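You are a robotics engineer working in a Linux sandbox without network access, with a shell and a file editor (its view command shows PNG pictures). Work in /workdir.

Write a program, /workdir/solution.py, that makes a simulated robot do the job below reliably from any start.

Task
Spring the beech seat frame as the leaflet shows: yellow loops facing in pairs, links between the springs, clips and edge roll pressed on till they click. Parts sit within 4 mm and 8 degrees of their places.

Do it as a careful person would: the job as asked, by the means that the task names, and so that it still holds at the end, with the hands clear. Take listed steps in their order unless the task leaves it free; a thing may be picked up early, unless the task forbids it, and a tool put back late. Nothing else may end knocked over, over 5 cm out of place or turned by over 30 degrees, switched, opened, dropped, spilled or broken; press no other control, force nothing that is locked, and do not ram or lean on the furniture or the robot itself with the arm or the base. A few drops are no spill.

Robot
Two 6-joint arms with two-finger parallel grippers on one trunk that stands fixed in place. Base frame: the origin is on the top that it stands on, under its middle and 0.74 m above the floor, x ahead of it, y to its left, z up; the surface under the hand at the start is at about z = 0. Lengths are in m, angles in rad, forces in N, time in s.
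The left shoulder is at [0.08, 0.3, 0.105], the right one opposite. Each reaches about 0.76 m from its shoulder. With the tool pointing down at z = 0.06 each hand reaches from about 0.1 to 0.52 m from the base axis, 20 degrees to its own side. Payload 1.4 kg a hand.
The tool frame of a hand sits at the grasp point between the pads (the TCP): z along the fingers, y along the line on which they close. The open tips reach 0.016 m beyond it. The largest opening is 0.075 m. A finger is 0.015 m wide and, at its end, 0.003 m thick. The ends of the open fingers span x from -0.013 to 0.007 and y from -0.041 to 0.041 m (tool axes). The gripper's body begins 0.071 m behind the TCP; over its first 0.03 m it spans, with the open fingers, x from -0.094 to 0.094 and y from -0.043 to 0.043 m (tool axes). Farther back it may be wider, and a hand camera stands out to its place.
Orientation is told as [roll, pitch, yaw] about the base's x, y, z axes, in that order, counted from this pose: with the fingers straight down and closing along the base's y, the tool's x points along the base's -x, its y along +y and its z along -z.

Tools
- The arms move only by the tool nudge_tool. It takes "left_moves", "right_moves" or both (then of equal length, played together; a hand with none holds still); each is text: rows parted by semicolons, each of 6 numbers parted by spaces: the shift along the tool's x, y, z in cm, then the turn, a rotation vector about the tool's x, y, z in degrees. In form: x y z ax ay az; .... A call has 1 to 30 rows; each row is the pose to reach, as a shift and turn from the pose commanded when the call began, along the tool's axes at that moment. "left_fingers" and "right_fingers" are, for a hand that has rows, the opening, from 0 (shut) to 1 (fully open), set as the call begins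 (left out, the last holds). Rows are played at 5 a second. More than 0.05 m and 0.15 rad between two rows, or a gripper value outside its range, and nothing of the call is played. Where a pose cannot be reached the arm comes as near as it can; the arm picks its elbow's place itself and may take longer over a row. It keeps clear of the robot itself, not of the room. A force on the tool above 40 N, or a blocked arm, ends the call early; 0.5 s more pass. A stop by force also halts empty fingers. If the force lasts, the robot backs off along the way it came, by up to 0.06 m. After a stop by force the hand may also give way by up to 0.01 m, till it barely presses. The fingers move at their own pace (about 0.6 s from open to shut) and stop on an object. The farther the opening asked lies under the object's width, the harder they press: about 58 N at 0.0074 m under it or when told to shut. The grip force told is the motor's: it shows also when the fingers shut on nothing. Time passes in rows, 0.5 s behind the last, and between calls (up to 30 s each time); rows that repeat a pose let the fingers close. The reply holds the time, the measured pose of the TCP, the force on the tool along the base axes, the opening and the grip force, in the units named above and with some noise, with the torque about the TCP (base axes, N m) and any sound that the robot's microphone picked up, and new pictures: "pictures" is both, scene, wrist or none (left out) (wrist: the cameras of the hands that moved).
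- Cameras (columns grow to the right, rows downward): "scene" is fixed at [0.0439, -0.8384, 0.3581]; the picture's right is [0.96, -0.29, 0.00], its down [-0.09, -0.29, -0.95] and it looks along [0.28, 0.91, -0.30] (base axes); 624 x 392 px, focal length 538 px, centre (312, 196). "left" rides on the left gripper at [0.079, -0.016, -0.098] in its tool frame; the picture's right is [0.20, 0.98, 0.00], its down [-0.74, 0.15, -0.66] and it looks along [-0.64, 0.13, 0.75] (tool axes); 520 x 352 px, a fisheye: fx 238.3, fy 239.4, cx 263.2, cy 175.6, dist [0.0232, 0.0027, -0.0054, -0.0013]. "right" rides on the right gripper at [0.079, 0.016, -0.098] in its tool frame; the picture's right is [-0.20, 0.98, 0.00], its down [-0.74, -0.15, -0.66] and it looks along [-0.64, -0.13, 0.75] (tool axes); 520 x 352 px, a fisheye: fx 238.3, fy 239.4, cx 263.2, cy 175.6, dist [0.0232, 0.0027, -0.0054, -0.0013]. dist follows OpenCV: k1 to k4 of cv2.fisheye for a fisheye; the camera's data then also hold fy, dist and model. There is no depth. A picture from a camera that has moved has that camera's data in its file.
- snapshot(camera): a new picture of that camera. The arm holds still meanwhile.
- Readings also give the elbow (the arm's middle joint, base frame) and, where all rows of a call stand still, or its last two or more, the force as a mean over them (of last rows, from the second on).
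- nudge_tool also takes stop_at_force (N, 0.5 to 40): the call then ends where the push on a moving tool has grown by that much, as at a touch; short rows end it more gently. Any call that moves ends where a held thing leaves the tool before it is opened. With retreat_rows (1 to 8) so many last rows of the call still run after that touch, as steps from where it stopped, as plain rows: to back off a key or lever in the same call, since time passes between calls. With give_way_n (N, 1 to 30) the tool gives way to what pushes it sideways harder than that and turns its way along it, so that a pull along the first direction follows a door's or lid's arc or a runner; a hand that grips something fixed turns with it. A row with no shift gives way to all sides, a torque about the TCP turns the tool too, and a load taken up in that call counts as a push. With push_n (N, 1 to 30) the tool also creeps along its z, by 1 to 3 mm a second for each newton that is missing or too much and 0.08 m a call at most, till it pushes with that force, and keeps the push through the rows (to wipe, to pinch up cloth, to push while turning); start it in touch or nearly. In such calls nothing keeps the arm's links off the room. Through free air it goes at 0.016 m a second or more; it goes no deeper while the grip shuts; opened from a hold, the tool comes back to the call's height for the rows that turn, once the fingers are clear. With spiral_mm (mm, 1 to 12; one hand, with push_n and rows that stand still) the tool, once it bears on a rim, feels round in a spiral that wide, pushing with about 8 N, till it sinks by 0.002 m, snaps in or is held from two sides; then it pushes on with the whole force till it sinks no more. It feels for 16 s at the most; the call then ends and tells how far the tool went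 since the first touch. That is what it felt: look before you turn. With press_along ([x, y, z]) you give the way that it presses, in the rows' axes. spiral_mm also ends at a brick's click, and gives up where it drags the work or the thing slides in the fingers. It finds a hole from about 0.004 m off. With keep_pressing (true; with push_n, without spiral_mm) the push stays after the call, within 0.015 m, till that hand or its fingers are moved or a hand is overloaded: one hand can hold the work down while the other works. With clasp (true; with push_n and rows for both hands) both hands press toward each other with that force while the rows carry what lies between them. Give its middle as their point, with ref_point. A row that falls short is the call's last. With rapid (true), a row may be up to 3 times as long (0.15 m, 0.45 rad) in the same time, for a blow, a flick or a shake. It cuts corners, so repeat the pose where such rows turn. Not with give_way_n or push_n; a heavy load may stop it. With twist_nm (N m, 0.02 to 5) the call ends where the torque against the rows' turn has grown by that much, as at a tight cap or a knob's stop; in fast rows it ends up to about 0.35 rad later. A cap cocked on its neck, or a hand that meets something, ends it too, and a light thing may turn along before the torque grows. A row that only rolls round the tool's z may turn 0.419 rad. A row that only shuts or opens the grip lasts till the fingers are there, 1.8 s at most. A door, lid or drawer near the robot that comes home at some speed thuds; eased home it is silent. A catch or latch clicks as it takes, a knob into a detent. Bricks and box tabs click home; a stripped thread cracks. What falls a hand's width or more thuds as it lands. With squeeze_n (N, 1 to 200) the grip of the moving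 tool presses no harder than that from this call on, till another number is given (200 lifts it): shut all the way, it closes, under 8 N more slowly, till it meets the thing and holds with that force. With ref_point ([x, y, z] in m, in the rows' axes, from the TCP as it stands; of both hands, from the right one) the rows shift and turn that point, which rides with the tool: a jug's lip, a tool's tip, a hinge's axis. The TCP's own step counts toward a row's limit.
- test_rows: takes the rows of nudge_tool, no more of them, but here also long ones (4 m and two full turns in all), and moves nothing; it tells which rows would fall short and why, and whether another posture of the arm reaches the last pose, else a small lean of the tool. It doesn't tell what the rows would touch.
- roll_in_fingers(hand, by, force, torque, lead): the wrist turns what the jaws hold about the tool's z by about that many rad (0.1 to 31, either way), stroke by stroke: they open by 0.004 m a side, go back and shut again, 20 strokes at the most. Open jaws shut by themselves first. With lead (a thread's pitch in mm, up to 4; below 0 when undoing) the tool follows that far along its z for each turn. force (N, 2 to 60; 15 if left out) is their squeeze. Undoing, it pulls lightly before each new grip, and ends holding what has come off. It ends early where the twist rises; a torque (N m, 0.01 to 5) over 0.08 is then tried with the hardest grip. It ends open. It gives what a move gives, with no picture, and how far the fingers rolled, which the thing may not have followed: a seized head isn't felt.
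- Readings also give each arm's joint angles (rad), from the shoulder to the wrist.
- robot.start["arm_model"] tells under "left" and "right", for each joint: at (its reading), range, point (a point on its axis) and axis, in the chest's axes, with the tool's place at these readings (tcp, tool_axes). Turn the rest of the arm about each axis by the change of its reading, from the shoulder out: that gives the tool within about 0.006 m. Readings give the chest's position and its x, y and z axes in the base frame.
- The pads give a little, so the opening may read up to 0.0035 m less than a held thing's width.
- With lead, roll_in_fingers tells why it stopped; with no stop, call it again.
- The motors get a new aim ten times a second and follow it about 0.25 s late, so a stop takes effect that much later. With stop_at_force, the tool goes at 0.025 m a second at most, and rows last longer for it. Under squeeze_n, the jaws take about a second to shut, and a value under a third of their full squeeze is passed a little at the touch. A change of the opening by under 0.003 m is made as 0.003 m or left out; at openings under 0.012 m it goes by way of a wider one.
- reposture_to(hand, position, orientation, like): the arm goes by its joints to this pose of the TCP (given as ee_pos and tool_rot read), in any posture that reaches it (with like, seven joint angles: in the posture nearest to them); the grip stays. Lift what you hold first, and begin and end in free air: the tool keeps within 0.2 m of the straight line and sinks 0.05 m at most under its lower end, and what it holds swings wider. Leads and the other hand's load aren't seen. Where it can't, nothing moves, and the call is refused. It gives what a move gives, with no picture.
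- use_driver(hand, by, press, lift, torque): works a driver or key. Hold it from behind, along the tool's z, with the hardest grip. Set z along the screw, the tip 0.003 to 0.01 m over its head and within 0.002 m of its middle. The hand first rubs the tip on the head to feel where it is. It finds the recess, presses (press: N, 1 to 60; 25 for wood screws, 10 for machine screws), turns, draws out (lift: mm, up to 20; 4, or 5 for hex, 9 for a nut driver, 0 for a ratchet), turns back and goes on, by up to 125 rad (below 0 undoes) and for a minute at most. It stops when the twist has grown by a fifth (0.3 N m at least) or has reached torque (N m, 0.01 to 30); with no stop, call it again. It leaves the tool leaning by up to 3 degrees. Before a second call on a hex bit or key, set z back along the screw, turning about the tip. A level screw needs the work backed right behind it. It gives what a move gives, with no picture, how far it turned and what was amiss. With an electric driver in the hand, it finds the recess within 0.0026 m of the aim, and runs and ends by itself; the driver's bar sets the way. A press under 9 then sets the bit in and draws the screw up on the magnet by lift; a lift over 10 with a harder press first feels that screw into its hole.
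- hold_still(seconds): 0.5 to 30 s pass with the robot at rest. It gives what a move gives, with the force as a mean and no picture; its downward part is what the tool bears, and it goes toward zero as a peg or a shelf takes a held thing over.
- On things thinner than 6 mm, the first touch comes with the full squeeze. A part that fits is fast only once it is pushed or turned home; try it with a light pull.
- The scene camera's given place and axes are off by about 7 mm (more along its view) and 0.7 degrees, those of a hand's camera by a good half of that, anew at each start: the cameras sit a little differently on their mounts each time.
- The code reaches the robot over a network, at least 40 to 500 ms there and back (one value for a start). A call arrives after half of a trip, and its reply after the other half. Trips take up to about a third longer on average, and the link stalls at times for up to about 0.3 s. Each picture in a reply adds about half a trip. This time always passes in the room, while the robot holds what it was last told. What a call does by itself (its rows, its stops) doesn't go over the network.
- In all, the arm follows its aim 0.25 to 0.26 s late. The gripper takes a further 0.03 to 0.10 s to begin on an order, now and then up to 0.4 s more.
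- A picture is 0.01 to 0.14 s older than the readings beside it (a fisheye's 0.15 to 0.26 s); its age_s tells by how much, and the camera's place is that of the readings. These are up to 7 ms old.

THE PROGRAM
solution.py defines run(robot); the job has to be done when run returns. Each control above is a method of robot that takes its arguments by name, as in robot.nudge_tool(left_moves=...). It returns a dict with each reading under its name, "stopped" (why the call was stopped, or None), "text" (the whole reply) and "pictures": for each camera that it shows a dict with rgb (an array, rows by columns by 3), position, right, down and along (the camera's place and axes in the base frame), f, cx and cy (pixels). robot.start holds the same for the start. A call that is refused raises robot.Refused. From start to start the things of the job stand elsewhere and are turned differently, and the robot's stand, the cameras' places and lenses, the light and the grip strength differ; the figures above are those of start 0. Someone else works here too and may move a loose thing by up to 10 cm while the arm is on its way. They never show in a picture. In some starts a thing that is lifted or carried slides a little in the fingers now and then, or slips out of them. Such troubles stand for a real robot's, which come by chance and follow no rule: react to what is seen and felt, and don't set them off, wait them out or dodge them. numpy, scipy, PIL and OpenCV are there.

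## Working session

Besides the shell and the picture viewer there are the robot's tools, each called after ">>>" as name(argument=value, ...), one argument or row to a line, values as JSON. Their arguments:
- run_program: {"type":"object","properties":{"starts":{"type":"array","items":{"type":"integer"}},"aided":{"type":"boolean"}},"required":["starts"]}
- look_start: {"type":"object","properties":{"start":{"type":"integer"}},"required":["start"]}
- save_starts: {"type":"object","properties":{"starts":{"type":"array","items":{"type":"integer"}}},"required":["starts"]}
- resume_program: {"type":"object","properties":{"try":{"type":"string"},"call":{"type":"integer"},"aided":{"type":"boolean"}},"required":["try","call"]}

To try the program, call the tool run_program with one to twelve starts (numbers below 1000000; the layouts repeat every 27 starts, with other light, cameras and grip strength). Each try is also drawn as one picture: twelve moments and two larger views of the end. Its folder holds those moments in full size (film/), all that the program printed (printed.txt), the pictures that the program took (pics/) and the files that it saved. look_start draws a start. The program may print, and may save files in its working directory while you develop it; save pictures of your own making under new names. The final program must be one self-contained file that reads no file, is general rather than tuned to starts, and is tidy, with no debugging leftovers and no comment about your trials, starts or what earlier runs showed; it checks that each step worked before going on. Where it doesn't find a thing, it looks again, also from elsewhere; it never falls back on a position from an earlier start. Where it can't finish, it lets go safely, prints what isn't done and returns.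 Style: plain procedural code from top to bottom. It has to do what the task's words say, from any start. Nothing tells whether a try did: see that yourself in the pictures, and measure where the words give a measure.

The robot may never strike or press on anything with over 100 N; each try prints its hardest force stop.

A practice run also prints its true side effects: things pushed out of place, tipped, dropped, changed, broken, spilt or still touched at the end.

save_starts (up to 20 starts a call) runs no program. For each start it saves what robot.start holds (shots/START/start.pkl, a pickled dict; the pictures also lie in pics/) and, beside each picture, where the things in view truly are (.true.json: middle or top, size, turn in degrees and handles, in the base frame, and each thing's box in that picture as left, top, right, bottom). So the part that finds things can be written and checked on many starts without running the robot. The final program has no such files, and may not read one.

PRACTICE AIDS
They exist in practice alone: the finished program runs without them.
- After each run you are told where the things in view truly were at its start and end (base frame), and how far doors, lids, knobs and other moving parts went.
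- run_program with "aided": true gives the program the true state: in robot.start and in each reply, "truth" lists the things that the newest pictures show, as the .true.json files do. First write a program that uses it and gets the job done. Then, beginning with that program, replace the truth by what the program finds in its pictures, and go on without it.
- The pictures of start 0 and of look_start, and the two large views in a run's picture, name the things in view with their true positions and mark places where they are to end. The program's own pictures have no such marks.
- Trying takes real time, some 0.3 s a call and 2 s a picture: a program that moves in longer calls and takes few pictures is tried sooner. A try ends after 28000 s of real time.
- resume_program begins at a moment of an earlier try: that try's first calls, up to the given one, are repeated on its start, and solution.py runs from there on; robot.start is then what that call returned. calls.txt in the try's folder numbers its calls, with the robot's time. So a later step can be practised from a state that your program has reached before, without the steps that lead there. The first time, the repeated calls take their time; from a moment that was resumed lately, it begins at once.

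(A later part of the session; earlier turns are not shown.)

```bash
cd /workdir; cat src/g_world.py
```

```text
# ---------------------------------------------------------------- finding things

# A part has a shape and a pose on what it rests on: the table, the board, the frame, or the 'left' or 'right' hand.
PARTS = []
WORLD = dict(board=None, unknown=np.zeros(MAP_POINTS.shape[:2]))
LYING = (0.005, 0.005, 0.002, 0.006, 0.006, 0.06)


def base_pose(rest):
    return tool_now(rest) if rest in SIDES else frame_pose() if rest == 'frame' else WORLD['board'] if rest == 'board' else np.eye(4)


def where(part):
    return base_pose(part['rest']) @ part['pose']


def parts_of(shape):
    return [part for part in PARTS if part['shape'] is shape]


def loose(shape):
    return [part for part in parts_of(shape) if part['rest'] == 'table']


def unseated(shape):
    return [part for part in parts_of(shape) if 'seat' not in part]


def held_by(side):
    return next((part for part in PARTS if part['rest'] == side), None)


def add_part(shape, pose, rest, sure=False, fallen=False):
    grasps = grasps_of(shape)
    PARTS.append(dict(shape=shape, pose=pose, rest=rest, sure=sure, fallen=fallen, grasps=grasps, shunned=np.zeros((2, len(grasps)))))
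    return PARTS[-1]


def forget(part):
    PARTS[:] = [other for other in PARTS if other is not part]


def things(*left_out):
    """Shapes and poses of the parts."""
    return [(part['shape'], where(part)) for part in PARTS if not any(part is other for other in left_out)]


def neighbours(part):
    """The parts of the same kind on the frame, whose outlines may run into this one's in a picture."""
    return [(other['shape'], where(other)) for other in parts_of(part['shape']) if other is not part and other['rest'] == 'frame']


def fixtures():
    return [(FRAME, frame_pose())] + [(BOARD, WORLD['board'])] * (WORLD['board'] is not None)


def heights_without(*parts):
    return relief(fixtures() + things(*parts))


def level(pose):
    return flat(*pose[:2, 3], yaw_of(pose))


def lying_like(pose, former):
    """The place and heading of one pose with the height and attitude of another."""
    return level(pose) @ inv(level(former)) @ former


def apart(a, b):
    return length(a[:2, 3] - b[:2, 3])


def find_mount(side, picture):
    """Where the camera sits on the hand, from the open fingers in its picture."""
    nominal = inv(read_pose(SESSION['reply'], side)) @ camera_pose(picture)
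    view = make_view(picture, nominal)
    view['blind'] = blank(view)
    view['blind'][245:] = 1
    found = fit([view], finger_shape(ARMS[side]['width']), np.eye(4), [0.004] * 6, reaches=(16, *WIDE), about=nominal)
    log('mount', side, round(found['share'], 2), to_vector(found['pose']) * 1e3)  # dev
    ARMS[side].update(nominal=nominal, mount=inv(found['pose']) @ nominal)


def fit_frame(view, guess, reaches=WIDE):
    return fit([view], FRAME, guess, [0.012] * 3 + [0.04] * 3, things(), reaches, about=view['camera'])


def worth(found):
    return found['seen'] * found['share'] ** 2


def hunt_frame(view):
    """Fits of the frame wherever this view shows something like it, either way round."""
    matches = [best_match(view, FRAME, spot) for spot in spots(view, FRAME)]
    return [fit_frame(view, pose @ flip) for pose, score in matches if score > 0.15 for flip in (np.eye(4), flat(0, -0.02, np.pi))]


def sight_frame(view):
    """The frame's pose as this view shows it, or None. The arm's errors are learnt from it as well."""
    found = max((fit_frame(aim(view), frame_pose(), reaches) for reaches in (NARROW, WIDE)), key=worth)
    if found['share'] < 0.8:
        others = [other for other in hunt_frame(view) if abs(wrap(yaw_of(other['pose']) - BELIEF['mean'][-1])) < 1.0]
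        found = max([found] + others, key=worth)
    if found['share'] < 0.63 or found['seen'] < 40:
        log('no frame', round(found['share'], 2), found['seen'])  # dev
        return None
    if not learn(view, found):
        if found['seen'] < 120 or found['share'] < 0.7:
            return None
        doubt_frame(0.05, 0.2)
        if not learn(view, found):
            doubt_arm(view['side'])
            if not learn(view, found):
                return None
    return fit([aim(view)], FRAME, frame_pose(), [0.0007] * 3 + [0.003] * 3, things(), NARROW, about=view['camera'])['pose']


def in_front(view, pose):
    """The frame, if it may hide some of a thing at this pose."""
    return [(FRAME, frame_pose())] * int(apart(view['camera'], frame_pose()) < apart(pose, frame_pose()))


def sightings(view, shape):
    """Fits of all things of a shape that lie on the table beside the frame in this view, the best first."""
    finds = []
    for spot in spots(view, shape):
        pose, score = best_match(view, shape, spot)
        if score > 0.45 and np.any(np.abs((inv(frame_pose()) @ pose)[:2, 3] + (0, 0.01)) > (0.16, 0.15)):
            found = fit([view], shape, pose, LYING, in_front(view, pose), NARROW)
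            finds += [dict(found, merit=score * found['share'], view=view)] * int(found['share'] > 0.55)
    finds.sort(key=lambda found: -found['merit'])
    return [found for k, found in enumerate(finds) if all(apart(found['pose'], better['pose']) > 0.022 for better in finds[:k])]


def nearest_alike(shape, pose, former):
    return min(alike(shape, pose), key=lambda pose: abs(yaw_of(inv(former) @ pose)))


def note_parts(views, shape):
    """Match the loose parts of a shape in these views with the known ones, or add them; True once all are known.

    A part's place counts as sure once it has been seen from close by.
    """
    matched = []
    for found in sorted([found for view in views for found in sightings(view, shape)], key=lambda found: -found['merit']):
        pose, camera = level(found['pose']), found['view']['camera']
        near = [part for part in loose(shape) if apart(part['pose'], pose) < 0.045 and (id(part), id(camera)) not in matched]
        if not near and len(parts_of(shape)) < shape['count']:
            log('  found', shape['name'], to_vector(pose)[[0, 1, 5]].round(3), round(found['merit'], 2))  # dev
            near = [add_part(shape, pose, 'table')]
        if near:
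            part = min(near, key=lambda part: apart(part['pose'], pose))
            matched.append((id(part), id(camera)))
            if len(views) == 1 and not part['fallen'] and apart(camera, pose) < 1.6 * camera[2, 3] and found['share'] > 0.7:
                log('  sure', shape['name'], to_vector(pose)[[0, 1, 5]].round(3), round(apart(pose, part['pose']) * 1e3), round(found['merit'], 2), round(found['share'], 2))  # dev
                part.update(pose=nearest_alike(shape, pose, part['pose']), sure=True)
    return len(parts_of(shape)) == shape['count']


def place_board(views):
    """Note where these views show the board with the clips; False where they don't."""
    finds = [found for view in views for found in sightings(view, BOARD)]
    if finds:
        pose = level(max(finds, key=lambda found: found['merit'])['pose'])
        log('  found board', to_vector(pose)[[0, 1, 5]].round(3))  # dev
        for slot in SLOTS if WORLD['board'] is None else ():
            add_part(CLIP, slot, 'board')
        WORLD['board'] = nearest_alike(BOARD, pose, pose if WORLD['board'] is None else WORLD['board'])
    return bool(finds)


def bulk(shape):
    """What is sure to show of a shape; a clip's pins may be sunk in holes."""
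    return dict(CLIP, pieces=CLIP['pieces'][:1]) if shape is CLIP else shape


def track(view, shape, guess):
    """The pose of a thing on the table where this view shows it near a guess, else None."""
    spread = (0.0007, *LYING[1:]) if shape is ROLL else LYING
    found = max((fit([view], shape, guess, spread, (), reaches, level(guess)) for reaches in (WIDE[1:], WIDEST)), key=worth)
    log('track', shape['name'], round(float(found['share']), 2), int(found['seen']), round(apart(found['pose'], guess) * 1e3))  # dev
    return found['pose'] if found['share'] > (0.45 if found['seen'] > 220 else 0.6) and found['seen'] > 25 else None


def sight_base(rest, view):
    """The pose of the frame or of the board as a view shows it, or None."""
    if rest == 'frame':
        return sight_frame(view)
    bodies = [(apply(clip['pose'], CLIP['pieces'][0]), 'white') for clip in PARTS if clip['rest'] == 'board']
    pose = track(view, dict(BOARD, details=bodies), WORLD['board'])
    WORLD['board'] = WORLD['board'] if pose is None else level(pose)
    return pose


def without_known(view, shape):
    return dict(view, blind=1 - clear_pixels(view, [thing for thing in things() if thing[0] is shape]))


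def fallen_poses(views, shape):
    """For patches of a shape's colour that are no known part, each way it might lie there: its score and pose, the best first."""
    ground, finds = heights_without(*PARTS), []
    for view, lying, top in product(views, shape['lies'], (0, BOARD_TOP, FRAME_TOP)):
        for spot in patches(view, shape['colour'], top + lying['middle'], 0.0002) if top >= lying['sunk'] else ():
            if length(spot - view['camera'][:2, 3]) < 0.3 and np.abs(height_under(ground, ring(*spot, 0, 0.006)) - top).min() < 0.001:
                pose = max((flat(*spot, yaw, top) for yaw in np.arange(24) * np.pi / 12), key=lambda pose: overlap(view, lying, pose))
                fits = [fit([other], lying, pose, (*LYING[:5], 0.15), reaches=WIDE[2:]) for other in views]
                scores = [overlap(other, lying, found['pose']) + found['share'] for other, found in zip(views, fits)]
                finds.append((np.mean(scores) / 2, shift(z=top) @ level(fits[np.argmax(scores)]['pose']) @ lying['lie']))
    return sorted(finds, key=lambda find: -find[0])


def note_fallen(view, shape):
    """Where this view hints at a part that has fallen, look at it from two sides and note how it lies; True once all are known."""
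    for hinted, hint in fallen_poses([without_known(view, shape)], shape)[:1]:
        if hinted > 0.45:
            views = [without_known(view, shape) for view in islice(look_around(level(hint) @ turn(2, RANDOM.uniform(-0.5, 0.5))), 2)]
            for score, pose in fallen_poses(views, shape)[:1]:
                leaning = hunt(views, shape, pose, (0.008, 2))
                log('FALLEN', shape['name'], round(hinted, 2), round(score, 2), pose[:3, 3], pose[2, :3].round(), round(yaw_of(pose), 2), round(leaning[0], 2), leaning[1][:3, 3], leaning[1][2, :3].round(2))  # dev
                if max(score, leaning[0] - 0.1) > 0.55:
                    add_part(shape, pose if score > leaning[0] - 0.1 else leaning[1], 'table', True, True)
    return len(parts_of(shape)) >= shape['count']


def refit(part, view, base):
    """The pose of a part on the frame or on the board, which this view shows at the pose 'base'; None where it isn't seen."""
    shape, on_board = part['shape'], part['rest'] == 'board'
    spread = [0.0005] * 3 + [0.01] * 3 if on_board else [0.003, 0.003, 0.002] + [0.03] * 3
    found = fit([view], bulk(shape), base @ part['pose'], spread, neighbours(part), NARROW)
    if found['share'] < 0.45:
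        log('NOT THERE', shape['name'], round(found['share'], 2), found['expected'])  # dev
        if shape is CLIP:
            if 'seat' not in part and found['expected'] > 20:
                part.update(pose=where(part), rest='table', sure=False, fallen=True)
            return None
        found = fit([view], shape, base @ part['pose'], [0.006] * 3 + [0.15] * 3, neighbours(part), (20, 16, *WIDE))
        if found['share'] < 0.65 or found['seen'] < 30:
            return None
    log('relocate', round(found['share'], 2), found['seen'], (to_vector(inv(base @ part['pose']) @ found['pose']) * 1e3).round(1))  # dev
    if not on_board:
        part['pose'] = inv(base) @ found['pose']
    return found['pose']


def has_tumbled(view, shape, pose):
    """Whether what is taken for an upright link at this pose looks more like one on its side or its back."""
    fits = [(lying, fit([view], lying, level(pose) @ turn(2, yaw), LYING, reaches=WIDE[1:]))
            for lying in shape['lies'] for yaw in (0, np.pi)]
    scores = [found['share'] + overlap(view, lying, found['pose']) for lying, found in fits]
    log('tumbled? %.2f' % (max(scores[2:]) - max(scores[:2])))  # dev
    return max(scores[2:]) > max(scores[:2]) + 0.08


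def relocate(part, view):
    """A resting part's pose as a close view shows it. Where it doesn't, None; a frame or board that has gone is then searched for."""
    if part['rest'] == 'table':
        pose = track(view, bulk(part['shape']) if part['pose'][2, 2] > 0.7 else part['shape'], part['pose'])
        if pose is not None and part['shape'] is LINK and not part['fallen'] and has_tumbled(view, LINK, pose):
            part['fallen'], pose = True, None
        part.update(sure=pose is not None, pose=part['pose'] if pose is None else lying_like(pose, part['pose']))
        return pose
    base = sight_base(part['rest'], view)
    if base is None:
        find_base(part['rest'])
        return None
    return refit(part, view, base)


def shows_bare(view, shape, pose):
    """Whether a view shows nothing but the table where a shape is to be set down."""
    pixels = project(view, apply(pose, footprint(shape, 0.01) * (1, 1, 0)))[None]
    clear = sample(clear_pixels(view, fixtures() + things()), pixels)
    return np.sum(clear * (1 - sample(view['colours']['table'], pixels))) < 0.12 * (clear.sum() + 10)


def vantage(side, point, roll):
    """A tool pose from which the camera has a point well in view."""
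    yaw = np.arctan2(*(point - BASE[side][:2])[::-1]) + roll
    polar = to_polar(side, flat(*point, yaw, CARRY) @ shift(-0.09) @ TOOL_DOWN)
    return from_polar(side, np.r_[polar[0], np.clip(polar[1], 0.2, 0.4), polar[2:5], np.clip(polar[5], -1.8, 1.8)])


def look_around(pose):
    """Views of a place from two sides, then of the rest of the table, nearest places first."""
    grid = [flat(x, y, 0) for x in (0.25, 0.5) for y in np.linspace(-0.6, 0.6, 7)]
    for k, place in enumerate([pose, pose @ turn(2, np.pi / 2)] + sorted(grid, key=lambda place: apart(place, pose))):
        side = SIDES[int(place[1, 3] < 0)]
        heading = np.arctan2(*(place[:2, 3] - BASE[side][:2])[::-1])
        tool = vantage(side, place[:2, 3], wrap(yaw_of(place) + np.pi / 2 - heading, np.pi) if k < 2 else 0)
        if k == 0 or clearance(WORLD['unknown'], tool, np.r_[HAND, finger_points(0.075)]) > 0:
            take_turn(side)
            travel(side, tool, True, opening=None if held_by(side) else 0.075)
            yield look(side)


def search(shape, near, fallen=False):
    """Look for missing parts of a shape until all are found. Clips and links that have fallen may lie any way up."""
    log('SEARCH', shape['name'], near[:2, 3], fallen)  # dev
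    for view in look_around(level(near)):
        if note_fallen(view, shape) if shape is CLIP or shape is LINK and fallen else note_parts([view], shape):
            return


def find_base(rest):
    """Look for the frame or the board until a view shows it: that view and its pose there, or None."""
    log('FIND', rest)  # dev
    for view in look_around(frame_pose() if base_pose(rest) is None else base_pose(rest)):
        base = None if base_pose(rest) is None else sight_base(rest, view)
        if base is None and rest == 'board' and place_board([view]):
            base = sight_base(rest, view)
        if base is not None:
            return view, base
    return None


def make_sure(shape):
    """Look from close by at those loose parts of a shape whose places aren't sure; one that isn't there is searched for."""
    for _ in range(2 * shape['count']):
        part = next((part for part in loose(shape) if not part['sure']), None)
        if part is None:
            return
        for view in () if part['fallen'] else islice(look_around(part['pose']), 2):
            note_parts([view], shape)
            if part['sure']:
                break
        else:
            forget(part)
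            search(shape, part['pose'], part['fallen'])


def take_stock():
    """Look again at all loose parts, as one of them has been moved."""
    for shape in (SPRING, LINK, ROLL):
        for part in loose(shape):
            part['sure'] = False
        make_sure(shape)


def survey():
    """Views of the whole table from high up, taken by the two hands in turn."""
    tour = [(55, -90), (0, -90), (-45, -90), (-40, 0), (30, 0)]
    views = []
    for k in range(len(tour)):
        for side, first in zip(SIDES, (0, 2)):
            heading, roll = -MIRROR[side] * np.radians(tour[(first + k) % len(tour)])
            radius, height, lean = (0.25, 0.43, 0.38) if roll else (0.17, 0.37, 0)
            wrist = flat(*BASE[side][:2], heading) @ shift(radius, 0, height) @ turn(1, -0.38) @ turn(2, roll) @ turn(1, lean)
            travel(side, wrist @ TOOL_DOWN @ shift(*WRIST_TO_TCP), opening=0.075)
            views.append(look(side))
    return views


def calibrate(views):
    """Find the frame and learn both arms' errors from it; the views gain some close ones. False where there is no frame."""
    finds, more = [found for view in views for found in hunt_frame(view)], look_around(shift(0.35))
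    while not any(found['share'] > 0.7 and found['seen'] > 150 for found in finds):
        view = next(more, None)
        if view is None:
            return False
        views.append(view)
        finds = hunt_frame(view)
    pose = max(finds, key=worth)['pose']
    BELIEF['mean'][-3:] = *pose[:2, 3], yaw_of(pose)
    for view in views:
        sight_frame(view)
    for side in SIDES:
        take_turn(side)
        for roll in (-1.3, 0, 1.3):
            travel(side, vantage(side, frame_pose()[:2, 3], roll))
            views.append(look(side))
            sight_frame(views[-1])
    return True


def map_obstacles(views):
    """Take whatever the views show to be neither bare table nor a known thing for an obstacle, the higher the wider it is.

    A margin round the robot's columns counts as one, too.
    """
    bare = np.max([overhead(view, 'table', 0) for view in views], axis=0) > 0
    known = cv2.dilate(heights_without(), np.ones((15, 15), np.uint8)) > 0
    depth = CELL * (cv2.distanceTransform((~(bare | known)).astype(np.uint8), cv2.DIST_L2, 3) - 2)
    columns = np.any([length(MAP_POINTS - BASE[side][:2]) < 0.075 for side in SIDES], axis=0)
    WORLD['unknown'] = np.clip(1.7 * depth, 0.17 * columns, 0.6)


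def get_bearings():
    """Note the frame, the parts and what else rises from the table; False where the frame or the board isn't to be found."""
    views = survey()
    map_obstacles(views)
    if not calibrate(views):
        return False
    views = [aim(view) for view in views]
    for shape in (SPRING, LINK, ROLL):
        note_parts(views, shape)
    place_board(views)
    map_obstacles(views)
    return WORLD['board'] is not None or find_base('board') is not None
```

```bash
cd /workdir; cat src/b_shapes.py src/c_sight.py
```

```text
# ---------------------------------------------------------------- shapes (m)

WIRE = 0.002
FRAME_TOP, POCKET_FLOOR, BOARD_TOP = 0.032, 0.0275, 0.020
POCKETS = (-0.093, -0.031, 0.031, 0.093)
SPRING_END, PEG_X, PEG_Y = 0.11025, 0.110, -0.146


def box(x0, x1, y0, y1, z0, z1):
    return np.array([(x, y, z) for x in (x0, x1) for y in (y0, y1) for z in (z0, z1)])


def ring(x, y, z, radius):
    angles = np.arange(20) * np.pi / 10
    return np.c_[x + radius * np.cos(angles), y + radius * np.sin(angles), np.full(20, z)]


def rounded_box(x, y, z0, z1, radius):
    ball = np.concatenate([ring(0, 0, radius * np.sin(a), radius * np.cos(a))[::2] for a in np.linspace(-1.5, 1.5, 7)])
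    core = box(radius - x, x - radius, radius - y, y - radius, z0 + radius, z1 - radius)
    return (core[:, None] + ball).reshape(-1, 3)


def middle_of(shape):
    return shift(*shape['pieces'][0].mean(0))


def border(x, y, z, count=24, middle=0.0):
    """Points round a rectangle of half sizes x and y."""
    corners = np.array([(-x, -y), (x, -y), (x, y), (-x, y), (-x, -y)]) + (0, middle)
    arc = np.r_[0, np.cumsum(length(np.diff(corners, axis=0)))]
    stops = (np.arange(count) + 0.5) * arc[-1] / count
    return np.c_[np.interp(stops, arc, corners[:, 0]), np.interp(stops, arc, corners[:, 1]), np.full(count, z)]


# A shape is made of convex 'pieces' or of a bent 'line', and may bear 'details' of other colours. Its 'marks' tell which colour
# shows where, and 'period' is the turn after which it looks the same. It is first noticed by the colour at its 'key' point,
# as a patch of at least 'area', whose middle lies about 'scatter' from that point.
# 'grips' lists the hand's level pose on it, the width held and a penalty; 'tips' is how low the fingers reach on it.
# 'entry' is how far it sinks into its seat from the first touch.

def frame_shape():
    """Origin on the table in the middle of the opening, x along the pocket rails, the pegs at -y."""
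    pieces = [box(s * 0.132, s * 0.160, -0.160, 0.140, 0, FRAME_TOP) for s in (-1, 1)]
    lands = np.r_[-0.16, np.add.outer(POCKETS, (-0.0235, 0.0235)).ravel(), 0.16].reshape(-1, 2)
    holes = []
    for s, outer in ((-1, 0.160), (1, 0.140)):
        pieces += [box(-0.16, 0.16, s * 0.09, s * outer, 0, POCKET_FLOOR),
                   box(-0.16, 0.16, s * 0.1138, s * outer, 0, FRAME_TOP)]
        pieces += [box(x0, x1, s * 0.09, s * 0.115, 0.02, FRAME_TOP) for x0, x1 in lands]
        holes += [(ring(x, s * (SPRING_END + y), z, 0.0032), 'hole')
                  for x in POCKETS for y, z in ((-0.01, POCKET_FLOOR), (0.01, FRAME_TOP))]
    pieces += [np.r_[ring(x, PEG_Y, FRAME_TOP, 0.004), ring(x, PEG_Y, 0.043, 0.004)] for x in (-PEG_X, PEG_X)]
    marks = dict(wood=np.r_[border(0.152, 0.142, FRAME_TOP, 32, -0.01), border(0.14, 0.098, 0.03, 32)],
                 table=np.r_[border(0.18, 0.17, 0.016, 32, -0.01), border(0.112, 0.07, 0.016)])
    return dict(name='frame', colour='wood', pieces=pieces, details=holes, marks=marks, period=2 * np.pi,
                key=('wood', (0, 0, FRAME_TOP)), area=0.006, scatter=0.07, tips=0.014,
                grips=[(flat(x, y, np.pi / 2), 0.028, 10 * abs(y + 0.01)) for x in (-0.146, 0.146) for y in (-0.055, -0.01, 0.035)])


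def board_shape():
    """The board that holds the clips: origin on the table under its middle, y along it."""
    marks = dict(wood=np.r_[border(0.05, 0.084, BOARD_TOP), border(0.002, 0.08, BOARD_TOP, 8)],
                 table=border(0.069, 0.104, 0.01))
    return dict(name='board', colour='wood', pieces=[box(-0.055, 0.055, -0.09, 0.09, 0, BOARD_TOP)], marks=marks,
                period=np.pi, key=('wood', (0, 0, BOARD_TOP)), area=0.003, scatter=0.03)


def spring_shape():
    """Origin under its middle, y along it, the yellow loop at +x."""
    pitch, radius, arm = 0.0245, 0.01225, 0.0076
    angles = np.linspace(-np.pi / 2, np.pi / 2, 14)
    line = [(-0.018, -SPRING_END)]
    for loop in range(-4, 5):
        side = 1 - 2 * (loop % 2)
        line += [(side * (arm + radius * np.cos(a)), loop * pitch + radius * np.sin(a)) for a in angles]
    line = np.array(line + [(-0.018, SPRING_END)])
    arc = np.r_[0, np.cumsum(length(np.diff(line, axis=0)))]
    x, y = (np.interp(np.linspace(0, arc[-1], 200), arc, column) for column in line.T)
    line = np.c_[x, y, np.interp(np.abs(y), (0.041, 0.049, 0.0735, 0.086), (0.0186, 0.0168, 0.0059, WIRE))]
    marks = dict(wire=line[::3], yellow=line[96:104], table=line[::11] * (-1, 1, 1) * (0.4, 1, 1))
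    grips = [(shift(out * (1 - 2 * (loop % 2)), loop * pitch), 0.0285, abs(loop) + 300 * out)
             for loop in (0, -1, 1) for out in (0, 0.004)]
    return dict(name='spring', colour='wire', line=line, marks=marks, period=2 * np.pi,
                key=('yellow', (0.016, 0, 0.0186)), area=0.00003, scatter=0.002,
                count=4, grips=grips, tips=0.010, entry=0.0045, clicks=False)


def clip_shape():
    """Origin in the middle of its body's underside, x along it."""
    pins = [np.r_[ring(x, 0, 0.001, 0.0027), ring(x, 0, -0.011, 0.0027), ring(x, 0, -0.014, 0.0012)] for x in (-0.01, 0.01)]
    return dict(name='clip', colour='white', pieces=[rounded_box(0.016, 0.008, 0, 0.012, 0.0018)] + pins, period=np.pi,
                count=8, grips=[(shift(), 0.016, 0), (turn(2, np.pi / 2), 0.032, 0.3)], tips=0.003, entry=0.014, clicks=True)


def link_shape():
    """Origin under its middle, x along it."""
    feet = [np.r_[ring(x, 0, 0.01, 0.008), ring(x, 0, 0.003, 0.008), ring(x, 0, 0, 0.006)] for x in (-0.0226, 0.0226)]
    marks = dict(red=border(0.028, 0.005, 0.017, 16), table=border(0.042, 0.02, 0.01))
    return dict(name='link', colour='red', pieces=[rounded_box(0.032, 0.009, 0.0088, 0.019, 0.002)] + feet, marks=marks,
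                period=np.pi, key=('red', (0, 0, 0.015)), area=0.0004, scatter=0.008,
                count=4, grips=[(shift(), 0.018, 0), (turn(2, np.pi / 2), 0.064, 0.8)], tips=0.0105, entry=0.0088, clicks=False)


def roll_shape():
    """Origin in the middle of its underside, x along it."""
    arc = np.linspace(0, np.pi, 13)
    profile = [(-0.0124, 0), (0.0124, 0), *zip(0.0124 * np.cos(arc), 0.016 + 0.009 * np.sin(arc))]
    marks = dict(blue=np.r_[border(0.148, 0.006, 0.015), [(-0.15, 0, 0.015), (0.15, 0, 0.015)] * 3],
                 table=np.r_[border(0.17, 0.027, 0.012), [(-0.168, 0, 0.012), (0.168, 0, 0.012)] * 3])
    grips = [(shift(x), 0.025, 80 * abs(x)) for x in (0, -0.035, 0.035, -0.07, 0.07)]
    return dict(name='edge roll', colour='blue', pieces=[np.array([(x, y, z) for x in (-0.155, 0.155) for y, z in profile])],
                marks=marks, period=np.pi, key=('blue', (0, 0, 0.015)), area=0.0015, scatter=0.04,
                count=1, grips=grips, tips=0.005, entry=0.012, clicks=True)


def tumbled(shape, quarters, sunk=0.0):
    """What shows of a clip or link that has rolled about its length and rests on a level top; 'lie' is its pose there."""
    pieces = [apply(turn(0, quarters * np.pi / 2), corners) for corners in shape['pieces']]
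    offset = np.array([0, -pieces[0][:, 1].mean(), -np.concatenate(pieces)[:, 2].min() - sunk])
    return dict(colour=shape['colour'], pieces=[np.maximum(corners + offset, (-1, -1, 0)) for corners in pieces],
                lie=shift(*offset) @ turn(0, quarters * np.pi / 2), middle=pieces[0][:, 2].mean() + offset[2], sunk=sunk)


FINGER = 1e-3 * np.array([(15.8, 6.3, 0.2, 2.8, -3.6, 0.1), (4.6, 6.3, 0.2, 4.7, -14.2, 0.1), (-9.5, 6.3, 0.8, 7.2, -26.8, 0.7),
                          (-53.2, 6.3, 3.6, 25.2, -58.7, 2.8), (-64.0, 6.3, 4.5, 25.5, -63.0, 4.5)])
GRIPPER_BODY = dict(pieces=[box(-0.07, 0.007, -0.075, 0.075, -0.095, -0.0635)])


def finger_shape(width, sections=FINGER):
    """Both fingers in the tool's axes, from their three-cornered sections."""
    slices = [[np.array([(x, side * (width / 2 + y), z) for x, y in ((front, inner), (front, outer), (back, heel))])
               for z, front, inner, outer, back, heel in sections] for side in (-1, 1)]
    return dict(colour='dark', pieces=[np.r_[a, b] for finger in slices for a, b in zip(finger, finger[1:])])


FRAME, BOARD, SPRING = frame_shape(), board_shape(), spring_shape()
CLIP, LINK, ROLL = clip_shape(), link_shape(), roll_shape()

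CLIP['lies'] = [tumbled(CLIP, quarters) for quarters in range(3)] + [tumbled(CLIP, 0, 0.014)]
LINK['lies'] = [tumbled(LINK, quarters) for quarters in range(3)]

# What the other hand sees of them while they are held by their ends.
CLIP['top'] = dict(colour='bright', pieces=[rounded_box(0.016, 0.008, 0.007, 0.012, 0.0018)])
LINK['top'] = dict(colour='red', pieces=[rounded_box(0.032, 0.009, 0.012, 0.019, 0.002)])

SLOTS = [shift(x, y, BOARD_TOP) for x in (-0.028, 0.028) for y in (-0.069, -0.023, 0.023, 0.069)]

# The leaflet's steps: which kind of part goes to which poses on the frame.
STEPS = [(SPRING, [flat(x, 0, 0, POCKET_FLOOR) for x in POCKETS[::2]]),
         (SPRING, [flat(x, 0, np.pi, POCKET_FLOOR) for x in POCKETS[1::2]]),
         (CLIP, [flat(x, y, np.pi / 2, FRAME_TOP) for x in POCKETS for y in (-SPRING_END, SPRING_END)]),
         (LINK, [shift(x, 0, 0.039) for x in (-0.062, 0.062)]),
         (LINK, [shift(0, y, 0.039) for y in (-0.0245, 0.0245)]),
         (ROLL, [shift(0, PEG_Y, FRAME_TOP)])]


# ---------------------------------------------------------------- pictures

def ramp(value, low, high):
    return np.clip((value - low) / (high - low), 0, 1)


def colour_classes(rgb):
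    """How much each pixel is of each material, judged against the green of the table. Beech may be overexposed."""
    smooth = cv2.GaussianBlur(rgb, (0, 0), 0.7)
    logs, burnt = np.log(smooth + 4), ramp(smooth[..., 0], 230, 250)
    hue = np.dstack([logs[..., 0] - logs[..., 1], logs[..., 2] - logs[..., 1], logs[..., 1]])
    green, usable = np.array([-0.19, -0.17, 4.7]), hue[(hue[..., 2] > 3.6) & (burnt == 0)]
    table = usable[(usable[:, :2].sum(1) < -0.2) & (usable[:, :2].max(1) < 0.06)]
    for spread in (0.1, 0.06, 0):
        if len(table) > 500:
            green = np.median(table, axis=0)
        table = usable[length(usable[:, :2] - green[:2]) < spread]
    red, blue, light = np.moveaxis(hue - green, -1, 0).astype(np.float32)
    lit = ramp(light, -1.5, -1.1)
    table = ramp(np.hypot(red, blue), 0.2, 0.08) * lit * (1 - burnt)
    lemon = -blue - 1.2 * red
    yellow = ramp(lemon, -0.2, 0.0) * ramp(red, 0.05, 0.2) * ramp(light + 2.5 * np.maximum(lemon, 0), -0.3, 0.0)
    scarlet = ramp(red + 0.5 * blue, 0.45, 0.75)
    sky = ramp(blue - red, 0.03, 0.18) * ramp(blue, 0.08, 0.2) * lit
    steel = cv2.GaussianBlur(np.where(yellow > 0.5, 0.3, np.maximum(blue, -0.2) - 0.16 * light), (0, 0), 0.8)
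    streak = cv2.morphologyEx(steel, cv2.MORPH_TOPHAT, cv2.getStructuringElement(cv2.MORPH_ELLIPSE, (15, 15)))
    white = ramp(red - blue + 0.15 * light, 0.42, 0.17) * ramp(red + blue, 0.1, 0.22) * (1 - sky) * ramp(light, -1.1, -0.7)
    wood = np.maximum(ramp(red - blue, 0.15, 0.4) * (1 - yellow) * lit, burnt * ramp(blue, 0.14, 0.04)) * (1 - scarlet)
    return dict(table=table, yellow=yellow, red=scarlet, blue=sky, dark=ramp(light, -0.05, -0.5), wood=wood, white=white,
                wire=ramp(streak, 0.02, 0.08) * ramp(light - 2 * yellow, 0.3, 0), streak=cv2.GaussianBlur(streak, (0, 0), 1),
                hole=ramp(light, 0.2, -0.5), bright=white * ramp(light, 0, 0.25))


def camera_pose(picture):
    pose = shift(*picture['position'])
    u, _, vt = np.linalg.svd(np.array([picture['right'], picture['down'], picture['along']]).T)
    pose[:3, :3] = u @ vt
    return pose


def make_view(picture, camera):
    colours = {name: share.astype(np.float16) for name, share in colour_classes(picture['rgb'].astype(np.float32)).items()}
    return dict(camera=camera, rgb=picture['rgb'], colours=colours, dist=np.array(picture['dist']),
                focal=np.array([picture['f'], picture['fy']]), centre=np.array([picture['cx'], picture['cy']]))


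def project(view, points):
    local = (points - view['camera'][:3, 3]) @ view['camera'][:3, :3]
    radius = np.maximum(np.hypot(local[..., 0], local[..., 1]), 1e-9)
    angle = np.arctan2(radius, local[..., 2])
    square = np.minimum(angle, 1.25) ** 2
    bent = angle * (1 + square * np.polyval(view['dist'][::-1], square))
    return local[..., :2] * (bent / radius)[..., None] * view['focal'] + view['centre']


def sample(image, pixels):
    pixels = pixels.astype(np.float32)
    return cv2.remap(image.astype(np.float32), pixels[..., 0], pixels[..., 1], cv2.INTER_LINEAR)


# ---------------------------------------------------------------- outlines

NARROW, WIDE, WIDEST = (5, 3, 2, 2), (12, 9, 6, 4, 3, 2, 2), (24, 18, 12, 9, 6, 4, 3, 2, 2)


def rim(view, corners, spacing=2.5):
    """Points along the silhouette of a convex piece, and their tangents."""
    rays = unit(corners - view['camera'][:3, 3])
    ahead = unit(rays.mean(0))
    across = unit(np.cross(view['camera'][:3, 1], ahead))
    plane = np.c_[rays @ across, rays @ np.cross(ahead, across)] / np.maximum(rays @ ahead, 0.01)[:, None]
    order = cv2.convexHull(plane.astype(np.float32), returnPoints=False)[:, 0]
    order = np.r_[order, order[0]]
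    arc = np.r_[0, np.cumsum(length(np.diff(rays[order], axis=0)))]
    count = max(8, int(arc[-1] * view['focal'][0] / spacing))
    stops = (np.arange(count) + 0.5) * arc[-1] / count
    leg = np.searchsorted(arc, stops) - 1
    tangents = corners[order[leg + 1]] - corners[order[leg]]
    share = (stops - arc[leg]) / (arc[leg + 1] - arc[leg])
    return corners[order[leg]] + tangents * share[:, None], unit(tangents)


def paint(mask, view, shape, pose):
    """Mark the pixels that a shape covers."""
    for corners in shape.get('pieces', ()):
        loop = project(view, rim(view, apply(pose, corners), 2.0)[0])
        cv2.fillPoly(mask, [np.round(loop * 16).astype(np.int32)], 1, shift=4)
    if 'line' in shape:
        line = apply(pose, shape['line'])
        thick = int(2 * WIRE * view['focal'][0] / length(line - view['camera'][:3, 3]).min() + 1)
        cv2.polylines(mask, [np.round(project(view, line) * 16).astype(np.int32)], False, 1, min(thick, 30), shift=4)
    return mask


def blank(view):
    return np.zeros(view['rgb'].shape[:2], np.uint8)


def blind_spot(view, tool, width):
    """Pixels outside the lens's circle or taken up by the hand."""
    rows, columns = np.indices(view['rgb'].shape[:2])
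    mask = (np.hypot(columns - view['centre'][0], rows - view['centre'][1]) > 1.07 * view['focal'][0]).astype(np.uint8)
    return paint(paint(mask, view, GRIPPER_BODY, tool), view, finger_shape(width), tool)


def clear_pixels(view, covers=()):
    """Where neither the lens's rim, the hand, nor one of the given things is in the way."""
    mask = view['blind'].copy()
    for shape, pose in covers:
        paint(mask, view, shape, pose)
    return 1 - cv2.dilate(mask, np.ones((5, 5), np.uint8))


def edge_model(view, shape, pose, clear, reach):
    """Visible edge points of a shape: place, pixel, outward normal and material. Holes are left out while the search is wide."""
    groups = []
    if 'line' in shape:
        line = apply(pose, shape['line'])
        groups.append(((line, unit(np.gradient(line, axis=0))), 'streak'))
    groups += [(rim(view, apply(pose, corners)), shape['colour']) for corners in shape.get('pieces', ())]
    groups += [(rim(view, apply(pose, corners), 1.8), colour) for corners, colour in shape.get('details', ())
               if colour != 'hole' or reach <= 4]
    points = np.concatenate([edge[0] for edge, _ in groups])
    tangents = np.concatenate([edge[1] for edge, _ in groups])
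    colours = np.concatenate([[colour] * len(edge[0]) for edge, colour in groups])
    pixels = project(view, points)
    along = unit(project(view, points + 1e-5 * tangents) - pixels)
    normals = np.c_[along[:, 1], -along[:, 0]]
    keep = sample(clear, pixels[None])[0] > 0.9
    if len(shape.get('pieces', ())) > 1:
        own = paint(blank(view), view, shape, pose)
        keep &= (sample(own, (pixels + 1.7 * normals)[None])[0] < 0.3) | (colours != shape['colour'])
    return points[keep], pixels[keep], normals[keep], colours[keep]


def find_edges(view, pixels, normals, colours, reach, clear):
    """Offset along each normal to where the material ends, or to the middle of a wire, and how plain that is."""
    steps = np.arange(-reach - 2, reach + 2.1, 0.5)
    probes = pixels[:, None] + normals[:, None] * steps[:, None]
    profile = sample(view['rgb'], probes)
    material = np.zeros(probes.shape[:2], np.float32)
    for colour in set(colours):
        material[colours == colour] = sample(view['colours'][colour], probes[colours == colour])
    slope = length(profile[:, 5:-3] - profile[:, 3:-5])
    drop = np.clip(material[:, :-8] - material[:, 8:], 0, 1)
    wire = colours == 'streak'
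    slope[wire], drop[wire] = 200 * material[wire, 4:-4], ramp(material[wire, 4:-4], 0.03, 0.12)
    drop *= sample(clear, probes)[:, 4:-4]
    steps = steps[4:-4]
    peaks = (slope[:, 1:-1] >= slope[:, :-2]) & (slope[:, 1:-1] >= slope[:, 2:])
    plain = (np.minimum(slope / 15, 1) * drop)[:, 1:-1] * peaks
    best = np.argmax(plain * np.sqrt(slope[:, 1:-1]) / (1 + (steps[1:-1] / reach) ** 2), axis=1)
    rows = np.arange(len(best))
    before, at, after = (slope[rows, best + k] for k in range(3))
    offset = steps[best + 1] + 0.25 * np.clip((after - before) / np.maximum(2 * at - before - after, 1e-3), -1, 1)
    return offset, ramp(plain[rows, best], 0.12, 0.4)


def fit(views, shape, guess, spread, covers=(), reaches=WIDE[1:], about=None):
    """Refine a pose on the shape's edges.

    spread holds the guess's uncertainty (three shifts, three turns) in the axes of the pose 'about'.
    Returns the pose, how many edge points were expected and seen, their ratio, and the covariance in those axes.
    """
    about = guess if about is None else about
    local, spread = inv(about) @ guess, np.array(spread)
    clears = [clear_pixels(view, covers) for view in views]
    nudges = [from_vector(1e-5 * row) for row in np.eye(6)]
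    change = np.zeros(6)
    for reach in reaches:
        base = about @ from_vector(change)
        slopes, offsets, weights = [], [], []
        for view, clear in zip(views, clears):
            points, pixels, normals, colours = edge_model(view, shape, base @ local, clear, reach)
            if len(points) < 3:
                continue
            offset, weight = find_edges(view, pixels, normals, colours, reach, clear)
            moved = np.array([project(view, apply(base @ nudge @ inv(base), points)) for nudge in nudges])
            slopes.append(np.einsum('knd,nd->nk', moved - pixels, normals) / 1e-5 * spread)
            offsets.append(offset)
            weights.append(weight)
        if not slopes:
            return dict(pose=guess, expected=0, seen=0, share=0.0, covariance=np.diag(spread ** 2))
        slopes, offsets, weights = (np.concatenate(x) for x in (slopes, offsets, weights))
        step = np.zeros(6)
        for scale in np.geomspace(reach / 1.5, reach / 5, 4):
            weight = weights / (1 + ((offsets - slopes @ step) / scale) ** 2) / max(1.0, reach / 3) ** 2
            information = slopes.T * weight @ slopes + np.eye(6)
            step = np.linalg.solve(information, slopes.T * weight @ offsets - change / spread)
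        change = to_vector(from_vector(change) @ from_vector(step * spread))
    seen = np.sum((np.abs(offsets - slopes @ step) < 1.0) & (weights > 0.3))
    return dict(pose=about @ from_vector(change) @ local, expected=len(offsets), seen=seen, share=seen / len(offsets),
                covariance=np.linalg.inv(information) * np.outer(spread, spread))


# ---------------------------------------------------------------- searching

CELL, MAP_CORNER = 0.003, np.array([-0.1, -0.81])
MAP_POINTS = MAP_CORNER + CELL * np.stack(np.meshgrid(np.arange(300), np.arange(540)), axis=-1)
RANDOM = np.random.default_rng(0)


def evidence(view, colour):
    """1 where a colour shows, -1 where another does, 0 where the picture tells nothing."""
    return (2 * view['colours'][colour].astype(np.float32) - 1) * (1 - view['blind'])


def overhead(view, colour, height):
    """The evidence for a colour on a level plane, as a map."""
    return sample(evidence(view, colour), project(view, np.dstack([MAP_POINTS, np.full(MAP_POINTS.shape[:2], height)])))


def patches(view, colour, height, area):
    """Middles of the patches of a colour on a level plane that are larger than an area."""
    _, _, stats, middles = cv2.connectedComponentsWithStats((overhead(view, colour, height) > 0).astype(np.uint8))
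    return MAP_CORNER + CELL * middles[1:][stats[1:, cv2.CC_STAT_AREA] * CELL ** 2 > area]


def spots(view, shape):
    return patches(view, shape['key'][0], shape['key'][1][2], shape['area'])


def overlap(view, shape, pose):
    """How well a shape's silhouette and the patch of its colour there cover each other, up to 1."""
    own = paint(blank(view), view, shape, pose)
    near = cv2.dilate(own, np.ones((13, 13), np.uint8)) > view['blind']
    shown = view['colours'][shape['colour']][near].astype(float)
    return np.minimum(shown, own[near]).sum() / (np.maximum(shown, own[near]).sum() + 20)


def best_match(view, shape, spot):
    """The level pose near a spot that agrees best with a shape's marks, and its score up to 1."""
    images = {colour: cv2.GaussianBlur(evidence(view, colour), (0, 0), 0.7) for colour in shape['marks']}
    key, scatter = np.array(shape['key'][1]) * (1, 1, 0), np.array([shape['scatter'], shape['scatter'], 0.2])
    tries = np.c_[spot + scatter[:2] * RANDOM.normal(size=(1500, 2)), RANDOM.uniform(-np.pi, np.pi, 1500)]
    for shrink in (0.5, 0.25, 0.12, 0.06, 0.03):
        heading, scores = np.exp(1j * tries[:, 2:]), 0
        for colour, marks in shape['marks'].items():
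            places = (marks - key)[:, :2] @ (1, 1j) * heading + tries[:, :1] + 1j * tries[:, 1:2]
            points = np.dstack([places.real, places.imag, np.broadcast_to(marks[:, 2], places.shape)])
            scores = scores + sample(images[colour], project(view, points)).mean(1) / len(images)
        best = tries[np.argsort(-scores)[:25]]
        tries = np.r_[best, np.repeat(best, 20, axis=0) + shrink * scatter * RANDOM.normal(size=(500, 3))]
    return flat(*best[0]) @ shift(*-key), scores.max()


def hunt(views, shape, guess, spread):
    """Fit a clip or link whose pose is only roughly known: many poses are first shaken till they lie within its colour."""
    about, spread = guess @ middle_of(shape), np.repeat(spread, 3)
    points = np.concatenate([(0.85 * corners + 0.15 * corners.mean(0))[::7] for corners in shape['pieces']]) - middle_of(shape)[:3, 3]
    images = [cv2.GaussianBlur(evidence(view, shape['colour']), (0, 0), 1) for view in views]
    best = spread * RANDOM.normal(size=(150, 1, 6))
    for shrink in np.geomspace(1, 0.05, 16):
        tries = np.concatenate([best, best + shrink * np.minimum(spread, 0.5) * RANDOM.normal(size=(150, 11, 6))], 1).reshape(-1, 6)
        placed = apply(about, points @ Rotation.from_rotvec(-tries[:, 3:]).as_matrix() + tries[:, None, :3])
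        scores = np.mean([sample(image, project(view, placed)).mean(1) for view, image in zip(views, images)], 0)
        scores = (scores - 0.02 * length(tries / spread) ** 2).reshape(150, -1)
        best = tries.reshape(150, -1, 6)[np.arange(150), scores.argmax(1), None]
    poses = [about @ from_vector(change) @ inv(middle_of(shape)) for change in best[np.argsort(-scores.max(1))[:8], 0]]
    fits = [fit(views, shape, pose, np.minimum(spread, 0.3) / 2, reaches=WIDE[2:]) for pose in poses]
    scores = [(found['share'] + np.mean([overlap(view, shape, found['pose']) for view in views])) / 2 for found in fits]
    return max(scores), fits[np.argmax(scores)]['pose']
```

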